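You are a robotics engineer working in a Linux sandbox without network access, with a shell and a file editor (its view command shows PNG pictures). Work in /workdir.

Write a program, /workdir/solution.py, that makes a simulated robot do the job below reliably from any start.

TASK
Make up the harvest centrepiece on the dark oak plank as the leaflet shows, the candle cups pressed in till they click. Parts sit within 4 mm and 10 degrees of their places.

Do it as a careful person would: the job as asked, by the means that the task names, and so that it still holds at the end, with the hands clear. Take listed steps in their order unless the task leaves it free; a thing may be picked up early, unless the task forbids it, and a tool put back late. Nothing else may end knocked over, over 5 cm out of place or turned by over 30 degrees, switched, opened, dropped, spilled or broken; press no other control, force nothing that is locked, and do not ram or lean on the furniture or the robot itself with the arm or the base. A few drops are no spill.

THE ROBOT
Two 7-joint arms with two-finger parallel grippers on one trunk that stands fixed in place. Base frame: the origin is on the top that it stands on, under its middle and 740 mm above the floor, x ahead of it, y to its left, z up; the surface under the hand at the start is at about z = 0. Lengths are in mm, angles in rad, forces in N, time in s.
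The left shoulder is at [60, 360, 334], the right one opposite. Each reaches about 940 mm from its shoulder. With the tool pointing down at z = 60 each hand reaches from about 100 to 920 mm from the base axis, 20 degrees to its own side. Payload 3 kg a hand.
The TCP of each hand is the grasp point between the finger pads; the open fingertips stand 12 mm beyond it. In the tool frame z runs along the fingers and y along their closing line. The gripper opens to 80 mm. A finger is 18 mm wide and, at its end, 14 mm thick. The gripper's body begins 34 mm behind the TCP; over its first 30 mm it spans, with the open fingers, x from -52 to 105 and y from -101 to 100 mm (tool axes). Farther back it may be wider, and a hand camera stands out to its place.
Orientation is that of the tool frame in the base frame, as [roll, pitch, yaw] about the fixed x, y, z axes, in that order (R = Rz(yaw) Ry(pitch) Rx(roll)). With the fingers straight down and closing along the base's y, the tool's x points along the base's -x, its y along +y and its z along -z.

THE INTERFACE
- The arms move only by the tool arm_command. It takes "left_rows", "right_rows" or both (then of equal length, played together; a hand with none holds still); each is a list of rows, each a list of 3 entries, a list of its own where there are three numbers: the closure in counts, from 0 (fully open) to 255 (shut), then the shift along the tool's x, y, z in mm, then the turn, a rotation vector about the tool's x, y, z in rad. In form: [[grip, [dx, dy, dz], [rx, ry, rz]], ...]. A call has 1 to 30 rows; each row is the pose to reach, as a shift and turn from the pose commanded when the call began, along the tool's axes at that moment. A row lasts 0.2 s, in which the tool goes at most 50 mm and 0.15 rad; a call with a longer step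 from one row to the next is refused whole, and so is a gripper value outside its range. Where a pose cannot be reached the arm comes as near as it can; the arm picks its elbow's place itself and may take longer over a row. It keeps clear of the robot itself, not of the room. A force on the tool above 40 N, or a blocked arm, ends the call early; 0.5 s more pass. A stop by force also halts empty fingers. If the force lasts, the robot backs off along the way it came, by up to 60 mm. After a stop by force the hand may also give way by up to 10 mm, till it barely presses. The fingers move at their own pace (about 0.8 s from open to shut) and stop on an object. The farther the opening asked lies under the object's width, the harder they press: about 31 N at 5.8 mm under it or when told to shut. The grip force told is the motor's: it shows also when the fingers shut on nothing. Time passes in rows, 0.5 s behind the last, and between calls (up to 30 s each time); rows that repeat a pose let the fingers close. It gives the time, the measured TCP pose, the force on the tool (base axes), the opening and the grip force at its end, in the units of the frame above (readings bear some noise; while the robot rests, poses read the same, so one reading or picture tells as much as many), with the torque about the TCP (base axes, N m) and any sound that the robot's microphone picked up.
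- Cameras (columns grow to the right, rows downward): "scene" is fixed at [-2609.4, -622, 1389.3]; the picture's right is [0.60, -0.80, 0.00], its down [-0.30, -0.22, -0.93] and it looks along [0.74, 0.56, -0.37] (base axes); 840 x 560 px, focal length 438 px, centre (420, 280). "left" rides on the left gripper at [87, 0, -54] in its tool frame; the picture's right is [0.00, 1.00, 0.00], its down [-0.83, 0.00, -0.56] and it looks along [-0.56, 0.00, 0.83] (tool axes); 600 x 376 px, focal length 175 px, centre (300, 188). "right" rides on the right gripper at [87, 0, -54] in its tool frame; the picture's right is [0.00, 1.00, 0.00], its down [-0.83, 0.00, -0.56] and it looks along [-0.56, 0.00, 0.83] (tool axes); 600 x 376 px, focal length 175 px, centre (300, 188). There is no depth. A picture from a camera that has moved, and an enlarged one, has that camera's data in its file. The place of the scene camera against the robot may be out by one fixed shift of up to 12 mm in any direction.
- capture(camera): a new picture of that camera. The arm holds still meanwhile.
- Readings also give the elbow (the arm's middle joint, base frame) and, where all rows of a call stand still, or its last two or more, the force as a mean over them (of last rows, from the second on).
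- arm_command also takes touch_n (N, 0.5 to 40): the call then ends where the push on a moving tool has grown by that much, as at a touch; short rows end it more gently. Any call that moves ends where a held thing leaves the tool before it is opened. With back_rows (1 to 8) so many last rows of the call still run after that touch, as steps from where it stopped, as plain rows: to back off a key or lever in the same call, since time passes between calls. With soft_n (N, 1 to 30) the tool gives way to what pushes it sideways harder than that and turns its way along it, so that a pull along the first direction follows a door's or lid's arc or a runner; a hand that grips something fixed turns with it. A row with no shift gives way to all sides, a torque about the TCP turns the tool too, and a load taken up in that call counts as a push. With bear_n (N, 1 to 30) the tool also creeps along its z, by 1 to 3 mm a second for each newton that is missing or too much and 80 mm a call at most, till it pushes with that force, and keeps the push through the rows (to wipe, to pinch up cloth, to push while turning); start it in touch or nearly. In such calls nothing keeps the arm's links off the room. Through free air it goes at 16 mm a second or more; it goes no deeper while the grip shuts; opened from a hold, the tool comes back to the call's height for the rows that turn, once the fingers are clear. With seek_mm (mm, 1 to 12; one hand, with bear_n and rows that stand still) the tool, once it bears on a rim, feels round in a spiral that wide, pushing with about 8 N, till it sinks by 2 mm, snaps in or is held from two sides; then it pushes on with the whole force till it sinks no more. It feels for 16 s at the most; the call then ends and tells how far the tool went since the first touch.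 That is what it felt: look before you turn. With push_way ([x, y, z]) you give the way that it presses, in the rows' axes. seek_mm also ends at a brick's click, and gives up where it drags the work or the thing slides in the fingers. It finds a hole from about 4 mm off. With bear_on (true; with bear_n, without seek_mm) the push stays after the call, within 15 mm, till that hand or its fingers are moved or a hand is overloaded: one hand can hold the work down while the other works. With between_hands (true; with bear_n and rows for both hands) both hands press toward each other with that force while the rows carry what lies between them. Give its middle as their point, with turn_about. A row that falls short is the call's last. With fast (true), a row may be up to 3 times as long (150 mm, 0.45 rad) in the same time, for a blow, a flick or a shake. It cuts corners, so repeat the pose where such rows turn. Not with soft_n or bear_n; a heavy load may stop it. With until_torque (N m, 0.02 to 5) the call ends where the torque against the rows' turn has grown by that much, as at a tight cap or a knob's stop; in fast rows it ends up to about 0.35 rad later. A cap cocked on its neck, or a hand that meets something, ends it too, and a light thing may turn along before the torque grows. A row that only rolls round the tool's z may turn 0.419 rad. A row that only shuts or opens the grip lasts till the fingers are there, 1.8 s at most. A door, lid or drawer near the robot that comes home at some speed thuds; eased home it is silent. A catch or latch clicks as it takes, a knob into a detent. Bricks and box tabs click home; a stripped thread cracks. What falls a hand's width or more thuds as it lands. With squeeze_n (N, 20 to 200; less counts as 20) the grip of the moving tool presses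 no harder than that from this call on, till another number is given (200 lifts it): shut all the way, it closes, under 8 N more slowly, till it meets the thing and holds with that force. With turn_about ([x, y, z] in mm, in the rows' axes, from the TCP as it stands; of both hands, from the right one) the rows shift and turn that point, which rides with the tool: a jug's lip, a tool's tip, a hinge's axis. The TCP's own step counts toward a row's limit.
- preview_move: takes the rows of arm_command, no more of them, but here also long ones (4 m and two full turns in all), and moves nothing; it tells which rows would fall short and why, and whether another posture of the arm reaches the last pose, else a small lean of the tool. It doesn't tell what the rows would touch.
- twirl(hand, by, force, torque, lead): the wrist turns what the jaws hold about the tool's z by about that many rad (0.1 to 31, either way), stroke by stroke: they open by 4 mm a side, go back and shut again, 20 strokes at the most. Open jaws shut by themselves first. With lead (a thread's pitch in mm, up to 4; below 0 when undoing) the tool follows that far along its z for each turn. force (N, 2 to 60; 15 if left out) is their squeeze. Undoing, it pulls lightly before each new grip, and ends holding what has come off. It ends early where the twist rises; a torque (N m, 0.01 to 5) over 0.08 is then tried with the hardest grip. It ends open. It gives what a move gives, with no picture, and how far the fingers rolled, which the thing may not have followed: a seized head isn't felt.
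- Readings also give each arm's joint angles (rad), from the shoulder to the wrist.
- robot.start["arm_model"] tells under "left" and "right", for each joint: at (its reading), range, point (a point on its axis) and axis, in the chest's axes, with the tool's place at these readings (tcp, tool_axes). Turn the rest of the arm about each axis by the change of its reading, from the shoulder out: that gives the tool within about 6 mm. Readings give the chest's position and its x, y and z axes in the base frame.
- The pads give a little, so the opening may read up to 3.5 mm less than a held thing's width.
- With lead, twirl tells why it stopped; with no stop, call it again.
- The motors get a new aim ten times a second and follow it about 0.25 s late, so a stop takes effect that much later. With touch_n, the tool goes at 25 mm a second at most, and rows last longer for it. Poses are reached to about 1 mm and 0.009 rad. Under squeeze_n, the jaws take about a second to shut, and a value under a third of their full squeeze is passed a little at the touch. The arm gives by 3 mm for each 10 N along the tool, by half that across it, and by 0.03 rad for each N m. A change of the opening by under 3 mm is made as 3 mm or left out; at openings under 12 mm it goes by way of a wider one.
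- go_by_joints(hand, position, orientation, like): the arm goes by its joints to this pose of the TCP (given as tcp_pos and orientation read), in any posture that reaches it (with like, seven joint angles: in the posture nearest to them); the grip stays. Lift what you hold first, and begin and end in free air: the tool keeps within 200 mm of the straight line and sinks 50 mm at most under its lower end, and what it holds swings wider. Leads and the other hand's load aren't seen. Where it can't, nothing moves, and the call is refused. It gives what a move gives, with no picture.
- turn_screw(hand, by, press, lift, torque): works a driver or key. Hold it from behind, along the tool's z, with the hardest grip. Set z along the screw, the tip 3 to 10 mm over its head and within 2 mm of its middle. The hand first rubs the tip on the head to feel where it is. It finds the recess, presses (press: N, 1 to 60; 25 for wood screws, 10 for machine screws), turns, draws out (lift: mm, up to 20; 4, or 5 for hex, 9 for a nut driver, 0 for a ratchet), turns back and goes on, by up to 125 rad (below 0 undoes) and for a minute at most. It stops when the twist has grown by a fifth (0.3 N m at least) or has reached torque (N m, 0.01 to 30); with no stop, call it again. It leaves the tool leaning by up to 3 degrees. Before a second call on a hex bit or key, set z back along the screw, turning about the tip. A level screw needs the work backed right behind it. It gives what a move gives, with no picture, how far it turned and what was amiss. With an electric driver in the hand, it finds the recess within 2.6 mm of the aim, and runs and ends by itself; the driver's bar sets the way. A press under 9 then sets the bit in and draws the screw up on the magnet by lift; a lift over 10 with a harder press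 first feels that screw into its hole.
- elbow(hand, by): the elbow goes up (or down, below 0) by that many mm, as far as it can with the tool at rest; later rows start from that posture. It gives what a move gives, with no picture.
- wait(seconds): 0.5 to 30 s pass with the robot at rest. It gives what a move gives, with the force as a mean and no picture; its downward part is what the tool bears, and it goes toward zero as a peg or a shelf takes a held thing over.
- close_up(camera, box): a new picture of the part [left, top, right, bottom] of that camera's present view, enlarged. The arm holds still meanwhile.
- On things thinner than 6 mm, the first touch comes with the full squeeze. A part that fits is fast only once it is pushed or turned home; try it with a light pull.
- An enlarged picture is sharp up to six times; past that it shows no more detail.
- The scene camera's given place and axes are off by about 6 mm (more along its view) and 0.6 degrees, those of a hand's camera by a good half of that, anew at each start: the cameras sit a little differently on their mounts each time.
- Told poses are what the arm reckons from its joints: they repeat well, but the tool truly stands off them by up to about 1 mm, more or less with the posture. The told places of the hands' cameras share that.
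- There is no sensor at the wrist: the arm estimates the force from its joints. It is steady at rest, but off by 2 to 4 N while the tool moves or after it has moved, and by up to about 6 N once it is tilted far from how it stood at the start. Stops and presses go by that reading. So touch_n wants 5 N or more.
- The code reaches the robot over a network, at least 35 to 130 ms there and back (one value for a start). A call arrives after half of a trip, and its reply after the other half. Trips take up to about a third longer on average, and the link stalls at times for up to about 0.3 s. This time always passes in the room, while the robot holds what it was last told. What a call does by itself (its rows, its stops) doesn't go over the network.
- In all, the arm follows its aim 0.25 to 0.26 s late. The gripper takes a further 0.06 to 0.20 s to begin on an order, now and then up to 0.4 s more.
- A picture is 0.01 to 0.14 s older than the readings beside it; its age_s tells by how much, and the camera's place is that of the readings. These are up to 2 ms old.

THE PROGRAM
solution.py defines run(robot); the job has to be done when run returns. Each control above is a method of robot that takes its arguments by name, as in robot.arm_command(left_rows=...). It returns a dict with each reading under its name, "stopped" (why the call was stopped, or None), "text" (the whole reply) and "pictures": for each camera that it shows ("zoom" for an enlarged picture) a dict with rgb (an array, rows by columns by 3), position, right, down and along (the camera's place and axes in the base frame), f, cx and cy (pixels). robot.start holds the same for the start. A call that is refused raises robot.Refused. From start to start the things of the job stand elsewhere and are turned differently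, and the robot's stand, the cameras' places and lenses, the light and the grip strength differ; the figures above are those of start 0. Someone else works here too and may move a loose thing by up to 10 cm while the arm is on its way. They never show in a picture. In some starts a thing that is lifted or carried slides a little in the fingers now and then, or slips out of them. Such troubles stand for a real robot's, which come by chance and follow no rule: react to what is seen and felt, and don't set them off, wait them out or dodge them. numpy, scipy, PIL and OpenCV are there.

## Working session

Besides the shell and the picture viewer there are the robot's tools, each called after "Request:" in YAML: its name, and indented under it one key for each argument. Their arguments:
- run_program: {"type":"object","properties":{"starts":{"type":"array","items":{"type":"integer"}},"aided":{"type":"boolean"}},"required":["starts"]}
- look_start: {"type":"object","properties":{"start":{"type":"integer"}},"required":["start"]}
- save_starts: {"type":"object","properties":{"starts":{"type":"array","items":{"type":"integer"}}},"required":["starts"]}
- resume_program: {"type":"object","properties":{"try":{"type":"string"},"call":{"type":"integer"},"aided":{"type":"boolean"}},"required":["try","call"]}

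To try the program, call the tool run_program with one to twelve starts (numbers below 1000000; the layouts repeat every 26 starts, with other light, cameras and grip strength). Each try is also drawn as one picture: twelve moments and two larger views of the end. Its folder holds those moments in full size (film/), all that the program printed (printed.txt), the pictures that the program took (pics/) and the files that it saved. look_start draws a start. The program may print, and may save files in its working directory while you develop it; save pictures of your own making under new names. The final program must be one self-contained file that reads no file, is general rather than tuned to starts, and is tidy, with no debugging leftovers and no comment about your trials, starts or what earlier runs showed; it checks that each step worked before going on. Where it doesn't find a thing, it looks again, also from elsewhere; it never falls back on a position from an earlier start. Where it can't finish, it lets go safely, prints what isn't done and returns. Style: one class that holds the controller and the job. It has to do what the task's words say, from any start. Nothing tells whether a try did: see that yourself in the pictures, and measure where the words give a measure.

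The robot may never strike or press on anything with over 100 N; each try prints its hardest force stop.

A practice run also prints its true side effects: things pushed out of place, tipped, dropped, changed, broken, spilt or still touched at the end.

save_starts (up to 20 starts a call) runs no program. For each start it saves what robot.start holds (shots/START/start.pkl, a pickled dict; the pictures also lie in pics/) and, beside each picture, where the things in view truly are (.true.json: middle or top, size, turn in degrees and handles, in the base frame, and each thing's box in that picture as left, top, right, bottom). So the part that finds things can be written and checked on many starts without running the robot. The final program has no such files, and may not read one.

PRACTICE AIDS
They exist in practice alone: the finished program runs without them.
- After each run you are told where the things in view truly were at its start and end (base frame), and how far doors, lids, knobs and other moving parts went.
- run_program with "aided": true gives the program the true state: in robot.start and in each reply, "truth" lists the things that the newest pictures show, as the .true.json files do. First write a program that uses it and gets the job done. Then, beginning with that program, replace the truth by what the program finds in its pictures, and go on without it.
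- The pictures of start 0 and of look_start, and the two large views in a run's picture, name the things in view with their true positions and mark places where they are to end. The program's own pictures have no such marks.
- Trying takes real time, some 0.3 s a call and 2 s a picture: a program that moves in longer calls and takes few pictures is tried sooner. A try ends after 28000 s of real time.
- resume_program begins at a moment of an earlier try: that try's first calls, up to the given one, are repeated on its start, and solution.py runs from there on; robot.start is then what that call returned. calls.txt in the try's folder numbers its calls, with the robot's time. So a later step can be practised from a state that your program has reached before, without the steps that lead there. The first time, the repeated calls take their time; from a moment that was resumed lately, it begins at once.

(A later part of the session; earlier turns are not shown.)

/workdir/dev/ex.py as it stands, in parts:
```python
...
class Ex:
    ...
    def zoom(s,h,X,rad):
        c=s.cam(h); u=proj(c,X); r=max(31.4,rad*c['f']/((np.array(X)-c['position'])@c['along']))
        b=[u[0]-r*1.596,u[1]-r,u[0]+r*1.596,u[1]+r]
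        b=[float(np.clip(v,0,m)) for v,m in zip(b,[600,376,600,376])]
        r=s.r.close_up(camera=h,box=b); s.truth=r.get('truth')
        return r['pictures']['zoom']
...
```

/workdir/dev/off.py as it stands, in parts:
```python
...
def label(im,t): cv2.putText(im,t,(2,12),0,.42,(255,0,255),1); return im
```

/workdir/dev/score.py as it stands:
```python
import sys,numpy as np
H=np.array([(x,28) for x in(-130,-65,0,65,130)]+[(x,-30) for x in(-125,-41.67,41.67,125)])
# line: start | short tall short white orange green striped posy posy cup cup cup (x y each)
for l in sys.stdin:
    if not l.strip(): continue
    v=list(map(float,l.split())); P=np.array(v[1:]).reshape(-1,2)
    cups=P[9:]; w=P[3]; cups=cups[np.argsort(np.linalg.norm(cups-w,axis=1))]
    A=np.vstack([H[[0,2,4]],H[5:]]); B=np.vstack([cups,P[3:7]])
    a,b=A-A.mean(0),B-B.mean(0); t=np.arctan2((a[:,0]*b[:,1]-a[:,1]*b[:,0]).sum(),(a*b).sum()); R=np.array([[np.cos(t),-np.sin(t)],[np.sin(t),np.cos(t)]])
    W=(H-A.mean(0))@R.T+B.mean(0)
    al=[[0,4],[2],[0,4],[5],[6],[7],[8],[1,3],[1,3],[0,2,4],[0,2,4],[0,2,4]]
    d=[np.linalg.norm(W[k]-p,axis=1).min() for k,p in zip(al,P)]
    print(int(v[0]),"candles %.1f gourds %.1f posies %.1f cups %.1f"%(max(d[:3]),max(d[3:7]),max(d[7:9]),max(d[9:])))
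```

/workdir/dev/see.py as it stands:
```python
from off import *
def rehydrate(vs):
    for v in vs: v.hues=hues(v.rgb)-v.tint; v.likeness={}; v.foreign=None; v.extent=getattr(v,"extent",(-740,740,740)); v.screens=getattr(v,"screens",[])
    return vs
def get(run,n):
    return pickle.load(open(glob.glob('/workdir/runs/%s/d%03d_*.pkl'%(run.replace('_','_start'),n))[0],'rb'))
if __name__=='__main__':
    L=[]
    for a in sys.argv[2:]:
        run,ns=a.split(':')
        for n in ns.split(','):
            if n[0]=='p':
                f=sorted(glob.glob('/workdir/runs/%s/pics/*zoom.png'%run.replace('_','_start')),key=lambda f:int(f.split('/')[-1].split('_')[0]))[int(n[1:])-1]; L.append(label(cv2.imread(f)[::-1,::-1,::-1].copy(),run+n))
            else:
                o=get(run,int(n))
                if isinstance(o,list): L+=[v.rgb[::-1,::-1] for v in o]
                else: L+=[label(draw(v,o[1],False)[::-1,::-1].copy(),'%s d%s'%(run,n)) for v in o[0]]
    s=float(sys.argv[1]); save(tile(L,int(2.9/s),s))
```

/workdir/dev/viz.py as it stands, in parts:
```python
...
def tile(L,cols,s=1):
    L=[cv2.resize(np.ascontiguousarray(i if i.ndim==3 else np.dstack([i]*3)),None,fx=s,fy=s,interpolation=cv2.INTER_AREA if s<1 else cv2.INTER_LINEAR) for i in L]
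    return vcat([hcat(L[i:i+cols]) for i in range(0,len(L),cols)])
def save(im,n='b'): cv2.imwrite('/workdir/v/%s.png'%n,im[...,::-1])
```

View /workdir/runs/092_start190/film.png

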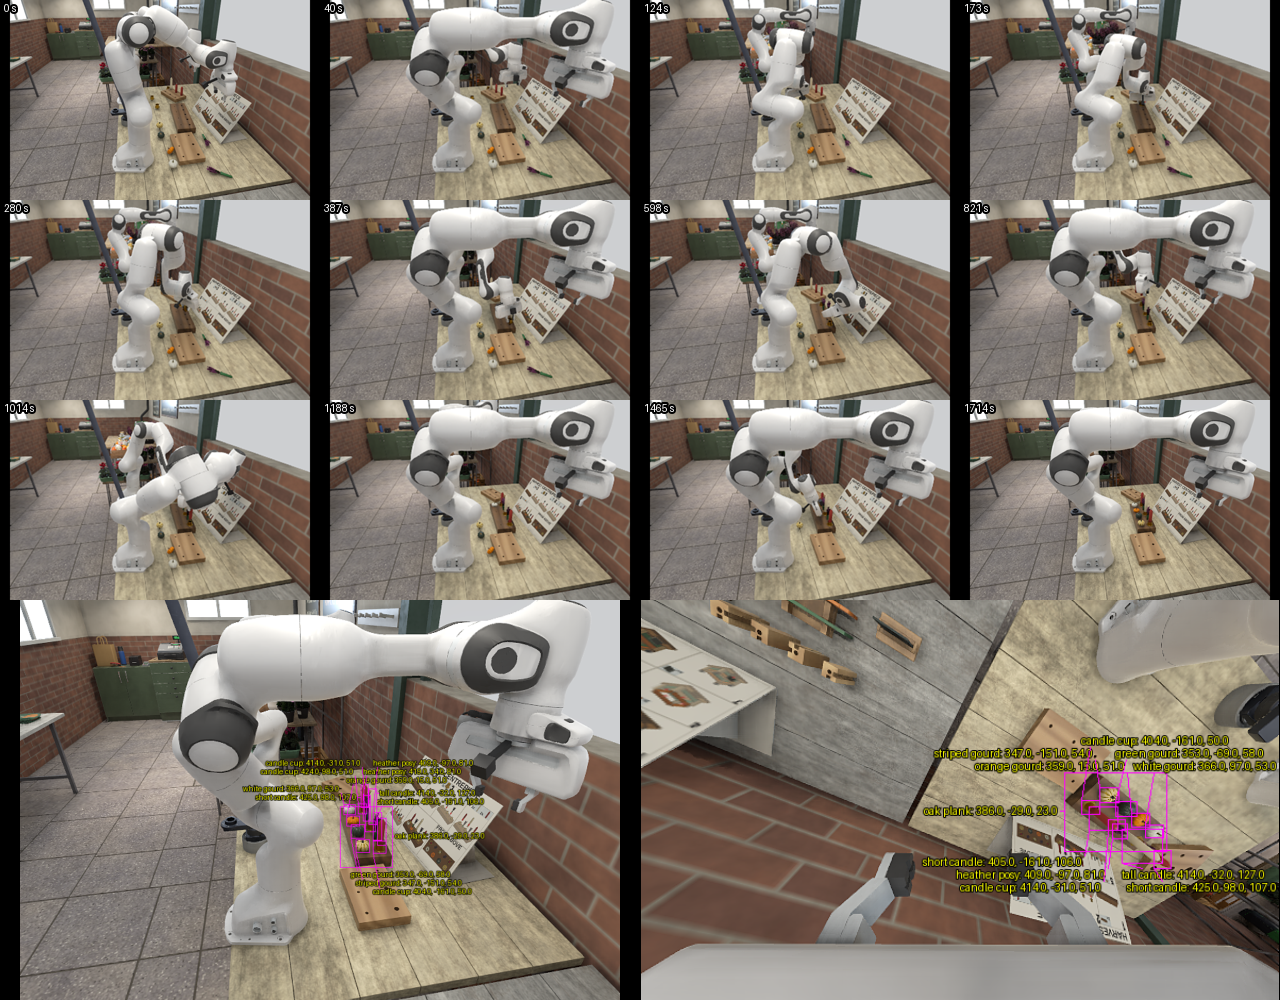

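Request:
run_program:
  starts: [196,197,198,199,200,201,202,203,204,205,206,207]

```text
start 196: the program ran to its end; ended at 1763 s after 969 calls; force stops 0; side effects: none; picture: runs/093_start196/film.png
truly, at the start (base frame, mm): oak plank middle [345.0, 101.0, 23.0], turned -80.0 degrees; short candle middle [366.0, 477.0, 63.0], turned -94.0 degrees; tall candle middle [371.0, 551.0, 83.0], turned -94.0 degrees; short candle middle [361.0, 402.0, 63.0], turned -94.0 degrees; white gourd middle [236.0, -372.0, 30.0], turned 129.0 degrees; orange gourd middle [458.0, -174.0, 28.0], turned -68.0 degrees; green gourd middle [284.0, -29.0, 28.0], turned -177.0 degrees; striped gourd middle [472.0, -239.0, 26.0], turned 23.0 degrees; heather posy middle [568.0, -276.0, 14.0], turned 41.0 degrees; heather posy middle [143.0, -101.0, 14.0], turned -41.0 degrees; candle cup middle [420.0, 332.0, 21.0], turned -11.0 degrees; centrepiece leaflet middle [586.0, 217.0, 133.0], turned -93.0 degrees; candle block middle [331.0, 479.0, 17.0], turned -94.0 degrees
truly, at the end (base frame, mm): oak plank middle [345.0, 101.0, 23.0], turned -80.0 degrees; short candle middle [397.0, -22.0, 106.0], turned 157.0 degrees; tall candle middle [374.0, 106.0, 126.0], turned -178.0 degrees; short candle middle [350.0, 234.0, 107.0], turned -24.0 degrees; white gourd middle [294.0, 219.0, 53.0], turned -121.0 degrees; orange gourd middle [309.0, 138.0, 51.0], turned 180.0 degrees; green gourd middle [324.0, 55.0, 58.0], turned -104.0 degrees; striped gourd middle [338.0, -27.0, 54.0], turned -138.0 degrees; heather posy middle [385.0, 43.0, 81.0], turned -150.0 degrees; heather posy middle [362.0, 170.0, 81.0], turned 97.0 degrees; candle cup middle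 [396.0, -22.0, 50.0], turned -174.0 degrees; candle cup middle [373.0, 106.0, 50.0], turned -147.0 degrees; candle cup middle [350.0, 234.0, 51.0], turned -29.0 degrees
Looking again: the green gourd is not where it was.

start 197: the program ran to its end; ended at 1727 s after 901 calls; force stops 0; side effects: none; picture: runs/093_start197/film.png
truly, at the start (base frame, mm): oak plank middle [314.0, 170.0, 23.0], turned -89.0 degrees; short candle middle [263.0, 567.0, 63.0], turned -108.0 degrees; tall candle middle [286.0, 639.0, 83.0], turned -108.0 degrees; short candle middle [240.0, 496.0, 63.0], turned -108.0 degrees; white gourd middle [269.0, -298.0, 30.0], turned -170.0 degrees; orange gourd middle [210.0, -205.0, 28.0], turned 164.0 degrees; green gourd middle [461.0, 188.0, 23.0], turned 14.0 degrees; striped gourd middle [452.0, -126.0, 31.0], turned -27.0 degrees; heather posy middle [472.0, -23.0, 14.0], turned -167.0 degrees; heather posy middle [533.0, -257.0, 14.0], turned 107.0 degrees; candle cup middle [291.0, 461.0, 21.0], turned -138.0 degrees; candle cup middle [451.0, 555.0, 21.0], turned -165.0 degrees; candle cup middle [192.0, 142.0, 21.0], turned 77.0 degrees; gourd block middle [325.0, -135.0, 17.0], turned -90.0 degrees; centrepiece leaflet middle [598.0, 275.0, 133.0], turned -94.0 degrees; candle block middle [230.0, 578.0, 17.0], turned -108.0 degrees
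truly, at the end (base frame, mm): oak plank middle [314.0, 170.0, 23.0], turned -89.0 degrees; short candle middle [343.0, 40.0, 107.0], turned 134.0 degrees; tall candle middle [342.0, 170.0, 127.0], turned 158.0 degrees; short candle middle [340.0, 300.0, 106.0], turned -138.0 degrees; white gourd middle [282.0, 295.0, 53.0], turned 36.0 degrees; orange gourd middle [283.0, 212.0, 51.0], turned -44.0 degrees; green gourd middle [284.0, 128.0, 58.0], turned -132.0 degrees; striped gourd middle [285.0, 45.0, 54.0], turned -146.0 degrees; heather posy middle [342.0, 235.0, 81.0], turned -59.0 degrees; heather posy middle [342.0, 106.0, 81.0], turned -45.0 degrees; candle cup middle [340.0, 300.0, 50.0], turned -121.0 degrees; candle cup middle [343.0, 41.0, 51.0], turned -19.0 degrees; candle cup middle [342.0, 170.0, 51.0], turned -117.0 degrees; corner post middle [430.0, -704.0, 42.0], turned 0.0 degrees; price slate middle [305.0, -625.0, 39.0], turned -90.0 degrees

start 198: the program ran to its end; ended at 2055 s after 1140 calls; force stops 0; side effects: none; picture: runs/093_start198/film.png
truly, at the start (base frame, mm): oak plank middle [239.0, 98.0, 23.0], turned 78.0 degrees; short candle middle [308.0, 444.0, 63.0], turned -100.0 degrees; short candle middle [296.0, 370.0, 63.0], turned -100.0 degrees; white gourd middle [405.0, -339.0, 42.0], turned -87.0 degrees; orange gourd middle [452.0, -147.0, 28.0], turned -75.0 degrees; green gourd middle [106.0, -172.0, 27.0], turned 75.0 degrees; striped gourd middle [457.0, -62.0, 31.0], turned 47.0 degrees; heather posy middle [393.0, 59.0, 14.0], turned 30.0 degrees; candle cup middle [465.0, 375.0, 21.0], turned -86.0 degrees; candle cup middle [398.0, 186.0, 21.0], turned 86.0 degrees; centrepiece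 leaflet middle [610.0, 162.0, 133.0], turned -89.0 degrees; candle block middle [274.0, 450.0, 17.0], turned -100.0 degrees; gourd block middle [329.0, -263.0, 17.0], turned -89.0 degrees
truly, at the end (base frame, mm): oak plank middle [239.0, 98.0, 23.0], turned 78.0 degrees; short candle middle [239.0, 231.0, 106.0], turned -117.0 degrees; tall candle middle [212.0, 105.0, 126.0], turned -176.0 degrees; short candle middle [184.0, -22.0, 107.0], turned -169.0 degrees; white gourd middle [242.0, -30.0, 53.0], turned -107.0 degrees; orange gourd middle [259.0, 51.0, 51.0], turned -135.0 degrees; green gourd middle [277.0, 132.0, 58.0], turned -32.0 degrees; striped gourd middle [295.0, 213.0, 54.0], turned 14.0 degrees; heather posy middle [197.0, 41.0, 81.0], turned -95.0 degrees; heather posy middle [226.0, 167.0, 81.0], turned 158.0 degrees; candle cup middle [239.0, 231.0, 50.0], turned 85.0 degrees; candle cup middle [211.0, 104.0, 50.0], turned -120.0 degrees; candle cup middle [184.0, -23.0, 51.0], turned 57.0 degrees
Looking again: the heather posy is not where it was.
Looking again: the striped gourd is not in the fingers.
Looking again: the striped gourd is not in the fingers.

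start 199: the program ran to its end; ended at 1578 s after 835 calls; force stops 0; side effects: none; picture: runs/093_start199/film.png
truly, at the start (base frame, mm): oak plank middle [310.0, 100.0, 23.0], turned -90.0 degrees; short candle middle [460.0, 446.0, 63.0], turned -87.0 degrees; tall candle middle [457.0, 521.0, 83.0], turned -87.0 degrees; short candle middle [464.0, 371.0, 63.0], turned -87.0 degrees; white gourd middle [204.0, -5.0, 30.0], turned 8.0 degrees; orange gourd middle [347.0, -434.0, 23.0], turned 104.0 degrees; green gourd middle [518.0, -119.0, 22.0], turned 115.0 degrees; heather posy middle [179.0, -122.0, 14.0], turned -39.0 degrees; heather posy middle [190.0, -202.0, 14.0], turned -21.0 degrees; candle cup middle [427.0, 235.0, 21.0], turned -131.0 degrees; centrepiece leaflet middle [632.0, 164.0, 133.0], turned -92.0 degrees; candle block middle [425.0, 444.0, 17.0], turned -87.0 degrees; gourd block middle [355.0, -255.0, 17.0], turned -86.0 degrees
truly, at the end (base frame, mm): oak plank middle [310.0, 100.0, 23.0], turned -90.0 degrees; short candle middle [339.0, -31.0, 106.0], turned -17.0 degrees; tall candle middle [338.0, 100.0, 127.0], turned -121.0 degrees; short candle middle [339.0, 230.0, 106.0], turned -85.0 degrees; white gourd middle [280.0, 226.0, 53.0], turned -133.0 degrees; orange gourd middle [280.0, 141.0, 51.0], turned 15.0 degrees; green gourd middle [280.0, 58.0, 58.0], turned 17.0 degrees; striped gourd middle [281.0, -25.0, 54.0], turned 55.0 degrees; heather posy middle [337.0, 163.0, 81.0], turned -7.0 degrees; heather posy middle [338.0, 34.0, 81.0], turned -123.0 degrees; candle cup middle [338.0, -30.0, 50.0], turned -120.0 degrees; candle cup middle [338.0, 230.0, 50.0], turned -178.0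 degrees; candle cup middle [338.0, 100.0, 51.0], turned 46.0 degrees

start 200: the program ran to its end; ended at 2050 s after 1054 calls; force stops 0; side effects: none; picture: runs/093_start200/film.png
truly, at the start (base frame, mm): oak plank middle [321.0, 130.0, 23.0], turned -86.0 degrees; short candle middle [381.0, 476.0, 63.0], turned -87.0 degrees; tall candle middle [377.0, 551.0, 83.0], turned -87.0 degrees; short candle middle [384.0, 402.0, 63.0], turned -87.0 degrees; white gourd middle [367.0, -402.0, 30.0], turned -122.0 degrees; orange gourd middle [229.0, -144.0, 18.0], turned -119.0 degrees; green gourd middle [209.0, -95.0, 22.0], turned -74.0 degrees; striped gourd middle [436.0, -42.0, 31.0], turned -106.0 degrees; heather posy middle [418.0, -111.0, 14.0], turned -112.0 degrees; heather posy middle [85.0, -137.0, 14.0], turned -141.0 degrees; candle cup middle [460.0, 388.0, 21.0], turned -176.0 degrees; candle cup middle [218.0, 358.0, 21.0], turned 106.0 degrees; candle cup middle [444.0, 119.0, 21.0], turned 29.0 degrees; candle block middle [346.0, 475.0, 17.0], turned -87.0 degrees; centrepiece leaflet middle [642.0, 94.0, 133.0], turned -94.0 degrees; gourd block middle [325.0, -235.0, 17.0], turned -90.0 degrees
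truly, at the end (base frame, mm): oak plank middle [321.0, 130.0, 23.0], turned -86.0 degrees; short candle middle [357.0, 3.0, 107.0], turned 170.0 degrees; tall candle middle [348.0, 132.0, 127.0], turned -170.0 degrees; short candle middle [340.0, 263.0, 107.0], turned -28.0 degrees; white gourd middle [283.0, 253.0, 53.0], turned 148.0 degrees; orange gourd middle [288.0, 170.0, 51.0], turned 111.0 degrees; green gourd middle [294.0, 86.0, 58.0], turned 24.0 degrees; striped gourd middle [299.0, 4.0, 54.0], turned 160.0 degrees; heather posy middle [345.0, 197.0, 81.0], turned -12.0 degrees; heather posy middle [354.0, 68.0, 81.0], turned -98.0 degrees; candle cup middle [358.0, 3.0, 51.0], turned 176.0 degrees; candle cup middle [340.0, 262.0, 51.0], turned 36.0 degrees; candle cup middle [349.0, 132.0, 51.0], turned 42.0 degrees
Looking again: the candle cup is not where it was.

start 201: the program ran to its end; ended at 1626 s after 869 calls; force stops 0; side effects: none; picture: runs/093_start201/film.png
truly, at the start (base frame, mm): oak plank middle [259.0, 180.0, 23.0], turned 91.0 degrees; short candle middle [430.0, 565.0, 63.0], turned -100.0 degrees; tall candle middle [443.0, 638.0, 83.0], turned -100.0 degrees; short candle middle [418.0, 491.0, 63.0], turned -100.0 degrees; white gourd middle [447.0, -146.0, 30.0], turned -53.0 degrees; orange gourd middle [424.0, -217.0, 17.0], turned 172.0 degrees; striped gourd middle [199.0, -111.0, 31.0], turned 161.0 degrees; heather posy middle [421.0, 96.0, 14.0], turned -102.0 degrees; heather posy middle [109.0, -132.0, 14.0], turned -178.0 degrees; candle cup middle [449.0, 234.0, 21.0], turned -150.0 degrees; candle cup middle [464.0, 368.0, 21.0], turned 161.0 degrees; centrepiece leaflet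 middle [604.0, 146.0, 133.0], turned -90.0 degrees; candle block middle [396.0, 570.0, 17.0], turned -100.0 degrees; gourd block middle [325.0, -135.0, 17.0], turned -90.0 degrees
truly, at the end (base frame, mm): oak plank middle [259.0, 180.0, 23.0], turned 91.0 degrees; short candle middle [228.0, 309.0, 107.0], turned -34.0 degrees; tall candle middle [231.0, 180.0, 127.0], turned 54.0 degrees; short candle middle [232.0, 50.0, 107.0], turned 167.0 degrees; white gourd middle [291.0, 55.0, 53.0], turned 57.0 degrees; orange gourd middle [289.0, 139.0, 51.0], turned 2.0 degrees; green gourd middle [288.0, 222.0, 58.0], turned 175.0 degrees; striped gourd middle [287.0, 306.0, 54.0], turned -170.0 degrees; heather posy middle [232.0, 115.0, 81.0], turned -113.0 degrees; heather posy middle [230.0, 244.0, 81.0], turned -75.0 degrees; candle cup middle [229.0, 310.0, 51.0], turned -107.0 degrees; candle cup middle [233.0, 50.0, 51.0], turned 140.0 degrees; candle cup middle [231.0, 180.0, 51.0], turned 13.0 degrees; corner post middle [430.0, -704.0, 42.0], turned 0.0 degrees; price slate middle [305.0, -625.0, 39.0], turned -90.0 degrees

start 202: the program ran to its end; ended at 1760 s after 927 calls; force stops 0; side effects: none; picture: runs/093_start202/film.png
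truly, at the start (base frame, mm): oak plank middle [250.0, 205.0, 23.0], turned 7.0 degrees; short candle middle [402.0, 479.0, 63.0], turned -78.0 degrees; tall candle middle [386.0, 552.0, 83.0], turned -78.0 degrees; short candle middle [418.0, 406.0, 63.0], turned -78.0 degrees; white gourd middle [422.0, -335.0, 30.0], turned -31.0 degrees; green gourd middle [425.0, -145.0, 24.0], turned -135.0 degrees; heather posy middle [362.0, 41.0, 14.0], turned -48.0 degrees; candle cup middle [400.0, 643.0, 20.0], turned 165.0 degrees; candle cup middle [477.0, 412.0, 21.0], turned -20.0 degrees; candle block middle [368.0, 472.0, 17.0], turned -78.0 degrees; centrepiece leaflet middle [628.0, 269.0, 133.0], turned -93.0 degrees
truly, at the end (base frame, mm): oak plank middle [250.0, 205.0, 23.0], turned 7.0 degrees; short candle middle [375.0, 249.0, 107.0], turned -111.0 degrees; tall candle middle [246.0, 234.0, 127.0], turned -92.0 degrees; short candle middle [117.0, 217.0, 107.0], turned -70.0 degrees; white gourd middle [129.0, 160.0, 53.0], turned -85.0 degrees; orange gourd middle [212.0, 170.0, 51.0], turned -56.0 degrees; green gourd middle [295.0, 181.0, 58.0], turned -143.0 degrees; striped gourd middle [377.0, 192.0, 54.0], turned -175.0 degrees; heather posy middle [311.0, 242.0, 81.0], turned -81.0 degrees; heather posy middle [181.0, 225.0, 81.0], turned -143.0 degrees; candle cup middle [375.0, 250.0, 51.0], turned -66.0 degrees; candle cup middle [117.0, 217.0, 51.0], turned -81.0 degrees; candle cup middle [246.0, 233.0, 51.0], turned -67.0 degrees

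start 203: the program ran to its end; ended at 1826 s after 930 calls; force stops 0; side effects: none; picture: runs/093_start203/film.png
truly, at the start (base frame, mm): oak plank middle [258.0, -21.0, 23.0], turned 85.0 degrees; tall candle middle [379.0, 378.0, 83.0], turned -106.0 degrees; short candle middle [337.0, 234.0, 63.0], turned -106.0 degrees; white gourd middle [459.0, -425.0, 23.0], turned -70.0 degrees; orange gourd middle [439.0, -130.0, 28.0], turned 70.0 degrees; green gourd middle [391.0, -191.0, 28.0], turned 64.0 degrees; striped gourd middle [247.0, -551.0, 31.0], turned 146.0 degrees; heather posy middle [409.0, -534.0, 14.0], turned -172.0 degrees; heather posy middle [392.0, -309.0, 14.0], turned 28.0 degrees; candle cup middle [464.0, 348.0, 21.0], turned -43.0 degrees; candle cup middle [386.0, 23.0, 21.0], turned -22.0 degrees; centrepiece leaflet middle [604.0, 89.0, 133.0], turned -91.0 degrees; gourd block middle [282.0, -394.0, 17.0], turned -71.0 degrees
truly, at the end (base frame, mm): oak plank middle [258.0, -21.0, 23.0], turned 85.0 degrees; short candle middle [242.0, 111.0, 107.0], turned -173.0 degrees; tall candle middle [231.0, -19.0, 127.0], turned -93.0 degrees; short candle middle [218.0, -148.0, 106.0], turned -159.0 degrees; white gourd middle [277.0, -147.0, 53.0], turned 63.0 degrees; orange gourd middle [284.0, -66.0, 51.0], turned 160.0 degrees; green gourd middle [291.0, 19.0, 58.0], turned -58.0 degrees; striped gourd middle [299.0, 101.0, 54.0], turned -91.0 degrees; heather posy middle [235.0, 46.0, 81.0], turned -75.0 degrees; heather posy middle [225.0, -83.0, 81.0], turned -93.0 degrees; candle cup middle [241.0, 111.0, 51.0], turned 79.0 degrees; candle cup middle [230.0, -18.0, 51.0], turned -55.0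 degrees; candle cup middle [218.0, -148.0, 50.0], turned 155.0 degrees

start 204: the program ran to its end; ended at 1937 s after 987 calls; force stops 0; side effects: none; picture: runs/093_start204/film.png
truly, at the start (base frame, mm): oak plank middle [246.0, 105.0, 23.0], turned 165.0 degrees; short candle middle [360.0, 330.0, 63.0], turned -90.0 degrees; tall candle middle [360.0, 405.0, 83.0], turned -90.0 degrees; short candle middle [360.0, 255.0, 63.0], turned -90.0 degrees; white gourd middle [309.0, -453.0, 42.0], turned -170.0 degrees; orange gourd middle [437.0, -441.0, 28.0], turned -171.0 degrees; green gourd middle [425.0, -319.0, 27.0], turned 177.0 degrees; striped gourd middle [273.0, -104.0, 31.0], turned -174.0 degrees; heather posy middle [476.0, -357.0, 14.0], turned -49.0 degrees; heather posy middle [175.0, -237.0, 14.0], turned 7.0 degrees; candle cup middle [357.0, 493.0, 21.0], turned 176.0 degrees; candle cup middle [198.0, 315.0, 21.0], turned 2.0 degrees; candle cup middle [448.0, 439.0, 21.0], turned 37.0 degrees; centrepiece leaflet middle [586.0, 5.0, 133.0], turned -89.0 degrees; candle block middle [325.0, 330.0, 17.0], turned -90.0 degrees
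truly, at the end (base frame, mm): oak plank middle [246.0, 105.0, 23.0], turned 165.0 degrees; short candle middle [113.0, 112.0, 106.0], turned 162.0 degrees; tall candle middle [238.0, 77.0, 126.0], turned -129.0 degrees; short candle middle [364.0, 44.0, 107.0], turned -51.0 degrees; white gourd middle [374.0, 101.0, 53.0], turned -126.0 degrees; orange gourd middle [294.0, 123.0, 51.0], turned -63.0 degrees; green gourd middle [213.0, 144.0, 58.0], turned 31.0 degrees; striped gourd middle [132.0, 167.0, 54.0], turned -144.0 degrees; heather posy middle [175.0, 95.0, 81.0], turned 56.0 degrees; heather posy middle [301.0, 60.0, 81.0], turned 121.0 degrees; candle cup middle [113.0, 111.0, 50.0], turned 97.0 degrees; candle cup middle [364.0, 44.0, 51.0], turned -102.0 degrees; candle cup middle [238.0, 78.0, 50.0], turned -52.0 degrees

start 205: the program ran to its end; ended at 1771 s after 948 calls; force stops 0; side effects: none; picture: runs/093_start205/film.png
truly, at the start (base frame, mm): oak plank middle [269.0, -200.0, 23.0], turned 104.0 degrees; white gourd middle [124.0, -509.0, 24.0], turned -48.0 degrees; orange gourd middle [396.0, -523.0, 23.0], turned -38.0 degrees; green gourd middle [440.0, -195.0, 20.0], turned 11.0 degrees; striped gourd middle [436.0, -359.0, 31.0], turned 38.0 degrees; heather posy middle [457.0, -681.0, 14.0], turned 105.0 degrees; heather posy middle [278.0, -423.0, 36.0], turned -74.0 degrees; candle cup middle [456.0, 51.0, 21.0], turned -125.0 degrees; candle cup middle [464.0, -130.0, 21.0], turned 91.0 degrees; candle cup middle [185.0, 102.0, 17.0], turned 29.0 degrees; centrepiece leaflet middle [615.0, -251.0, 133.0], turned -92.0 degrees; gourd block middle [258.0, -554.0, 17.0], turned -93.0 degrees
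truly, at the end (base frame, mm): oak plank middle [269.0, -200.0, 23.0], turned 104.0 degrees; short candle middle [210.0, -80.0, 106.0], turned 53.0 degrees; tall candle middle [243.0, -206.0, 127.0], turned -1.0 degrees; short candle middle [274.0, -333.0, 107.0], turned 77.0 degrees; white gourd middle [329.0, -313.0, 53.0], turned -84.0 degrees; orange gourd middle [308.0, -234.0, 51.0], turned 51.0 degrees; green gourd middle [288.0, -151.0, 58.0], turned -166.0 degrees; striped gourd middle [268.0, -71.0, 54.0], turned 135.0 degrees; heather posy middle [227.0, -144.0, 81.0], turned -31.0 degrees; heather posy middle [258.0, -269.0, 81.0], turned -132.0 degrees; candle cup middle [210.0, -81.0, 50.0], turned -167.0 degrees; candle cup middle [274.0, -333.0, 51.0], turned -26.0 degrees; candle cup middle [242.0, -207.0, 51.0], turned 48.0 degrees

start 206: the program ran to its end; ended at 1918 s after 1023 calls; force stops 0; side effects: none; picture: runs/093_start206/film.png
truly, at the start (base frame, mm): oak plank middle [332.0, 126.0, 23.0], turned -90.0 degrees; short candle middle [404.0, 455.0, 63.0], turned -113.0 degrees; tall candle middle [433.0, 525.0, 83.0], turned -113.0 degrees; short candle middle [376.0, 386.0, 63.0], turned -113.0 degrees; white gourd middle [293.0, -386.0, 30.0], turned 141.0 degrees; orange gourd middle [208.0, -8.0, 28.0], turned 17.0 degrees; green gourd middle [460.0, -242.0, 28.0], turned -22.0 degrees; heather posy middle [463.0, -120.0, 14.0], turned 16.0 degrees; candle cup middle [188.0, 171.0, 21.0], turned -127.0 degrees; candle cup middle [456.0, 165.0, 21.0], turned -163.0 degrees; centrepiece leaflet middle [638.0, 10.0, 133.0], turned -94.0 degrees; candle block middle [372.0, 469.0, 17.0], turned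 -113.0 degrees; gourd block middle [325.0, -235.0, 17.0], turned -90.0 degrees
truly, at the end (base frame, mm): oak plank middle [332.0, 126.0, 23.0], turned -90.0 degrees; short candle middle [362.0, -5.0, 107.0], turned -16.0 degrees; tall candle middle [360.0, 125.0, 127.0], turned 157.0 degrees; short candle middle [360.0, 255.0, 107.0], turned -25.0 degrees; white gourd middle [301.0, 250.0, 53.0], turned 50.0 degrees; orange gourd middle [302.0, 167.0, 51.0], turned 178.0 degrees; green gourd middle [303.0, 83.0, 58.0], turned 169.0 degrees; striped gourd middle [304.0, 1.0, 54.0], turned -159.0 degrees; heather posy middle [361.0, 58.0, 81.0], turned 105.0 degrees; candle cup middle [361.0, -4.0, 51.0], turned -3.0 degrees; candle cup middle [360.0, 126.0, 51.0], turned 84.0 degrees; candle cup middle [359.0, 256.0, 51.0], turned 144.0 degrees
Looking again: the heather posy is not in the fingers.

start 207: the program ran to its end; ended at 1954 s after 1080 calls; force stops 0; side effects: none; picture: runs/093_start207/film.png
truly, at the start (base frame, mm): oak plank middle [286.0, -39.0, 23.0], turned -172.0 degrees; short candle middle [284.0, 223.0, 63.0], turned -95.0 degrees; tall candle middle [291.0, 297.0, 83.0], turned -95.0 degrees; short candle middle [277.0, 148.0, 63.0], turned -95.0 degrees; white gourd middle [437.0, -449.0, 30.0], turned -159.0 degrees; orange gourd middle [192.0, -281.0, 28.0], turned -164.0 degrees; green gourd middle [487.0, -351.0, 28.0], turned -160.0 degrees; striped gourd middle [313.0, -575.0, 31.0], turned -13.0 degrees; heather posy middle [151.0, -595.0, 14.0], turned -162.0 degrees; heather posy middle [491.0, -541.0, 14.0], turned 16.0 degrees; candle cup middle [429.0, 262.0, 21.0], turned -137.0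 degrees; candle cup middle [278.0, 389.0, 21.0], turned -25.0 degrees; centrepiece leaflet middle [617.0, -80.0, 133.0], turned -83.0 degrees; gourd block middle [325.0, -435.0, 17.0], turned -90.0 degrees; candle block middle [249.0, 226.0, 17.0], turned -95.0 degrees
truly, at the end (base frame, mm): oak plank middle [293.0, -73.0, 23.0], turned -166.0 degrees; short candle middle [174.0, -131.0, 106.0], turned 59.0 degrees; tall candle middle [300.0, -99.0, 127.0], turned 18.0 degrees; short candle middle [426.0, -68.0, 107.0], turned 0.0 degrees; white gourd middle [407.0, -14.0, 53.0], turned -103.0 degrees; orange gourd middle [326.0, -33.0, 51.0], turned 143.0 degrees; green gourd middle [246.0, -54.0, 58.0], turned 34.0 degrees; striped gourd middle [164.0, -74.0, 54.0], turned 175.0 degrees; heather posy middle [236.0, -115.0, 81.0], turned -156.0 degrees; heather posy middle [366.0, -79.0, 81.0], turned 59.0 degrees; candle cup middle [426.0, -69.0, 51.0], turned 6.0 degrees; candle cup middle [300.0, -100.0, 51.0], turned -70.0 degrees; candle cup middle [174.0, -132.0, 50.0], turned 105.0 degrees
Looking again: the candle cup is not in the fingers.
Looking again: the candle cup is not where it was.
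Looking again: the orange gourd is not in the fingers.
```

```bash
cd /workdir && python3 dev/score.py <<'E'
196 397 -22 374 106 350 234 294 219 309 138 324 55 338 -27 385 43 362 170 396 -22 373 106 350 234
197 343 40 342 170 340 300 282 295 283 212 284 128 285 45 342 235 342 106 340 300 343 41 342 170
198 239 231 212 105 184 -22 242 -30 259 51 277 132 295 213 197 41 226 167 239 231 211 104 184 -23
199 339 -31 338 100 339 230 280 226 280 141 280 58 281 -25 337 163 338 34 338 -30 338 230 338 100
200 357 3 348 132 340 263 283 253 288 170 294 86 299 4 345 197 354 68 358 3 340 262 349 132
201 228 309 231 180 232 50 291 55 289 139 288 222 287 306 232 115 230 244 229 310 233 50 231 180
202 375 249 246 234 117 217 129 160 212 170 295 181 377 192 311 242 181 225 375 250 117 217 246 233
203 242 111 231 -19 218 -148 277 -147 284 -66 291 19 299 101 235 46 225 -83 241 111 230 -18 218 -148
204 113 112 238 77 364 44 374 101 294 123 213 144 132 167 175 95 301 60 113 111 364 44 238 78
205 210 -80 243 -206 274 -333 329 -313 308 -234 288 -151 268 -71 227 -144 258 -269 210 -81 274 -333 242 -207
206 362 -5 360 125 360 255 301 250 302 167 303 83 304 1 361 58 361 58 361 -4 360 126 359 256
207 174 -131 300 -99 426 -68 407 -14 326 -33 246 -54 164 -74 236 -115 366 -79 426 -69 300 -100 174 -132
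E
cd dev; for s in 206 207; do ls ../runs/093_start$s/pics/*zoom.png | wc -l; done
python3 - <<'E'
from see import *
L=[]
for s in (206,207):
    fs=sorted(glob.glob('/workdir/runs/093_start%d/pics/*zoom.png'%s),key=lambda f:int(f.split('/')[-1].split('_')[0]))
    for f in fs[-12:-6]: L.append(label(cv2.imread(f)[::-1,::-1,::-1].copy(),'%d %s'%(s,f.split('/')[-1])))
save(tile(L,3,.8))
E
```

```text
196 candles 1.0 gourds 1.0 posies 0.8 cups 0.4
197 candles 0.7 gourds 0.5 posies 1.3 cups 0.7
198 candles 1.2 gourds 0.8 posies 0.9 cups 0.5
199 candles 1.2 gourds 1.0 posies 2.3 cups 0.4
200 candles 1.1 gourds 0.8 posies 0.9 cups 0.6
201 candles 1.2 gourds 0.7 posies 0.8 cups 0.3
202 candles 0.9 gourds 0.5 posies 0.7 cups 0.3
203 candles 1.4 gourds 1.2 posies 0.9 cups 0.5
204 candles 0.8 gourds 1.0 posies 0.8 cups 0.6
205 candles 1.2 gourds 1.2 posies 1.0 cups 0.3
206 candles 1.4 gourds 0.8 posies 2.9 cups 0.6
207 candles 1.2 gourds 0.8 posies 6.2 cups 0.5
158
188
```

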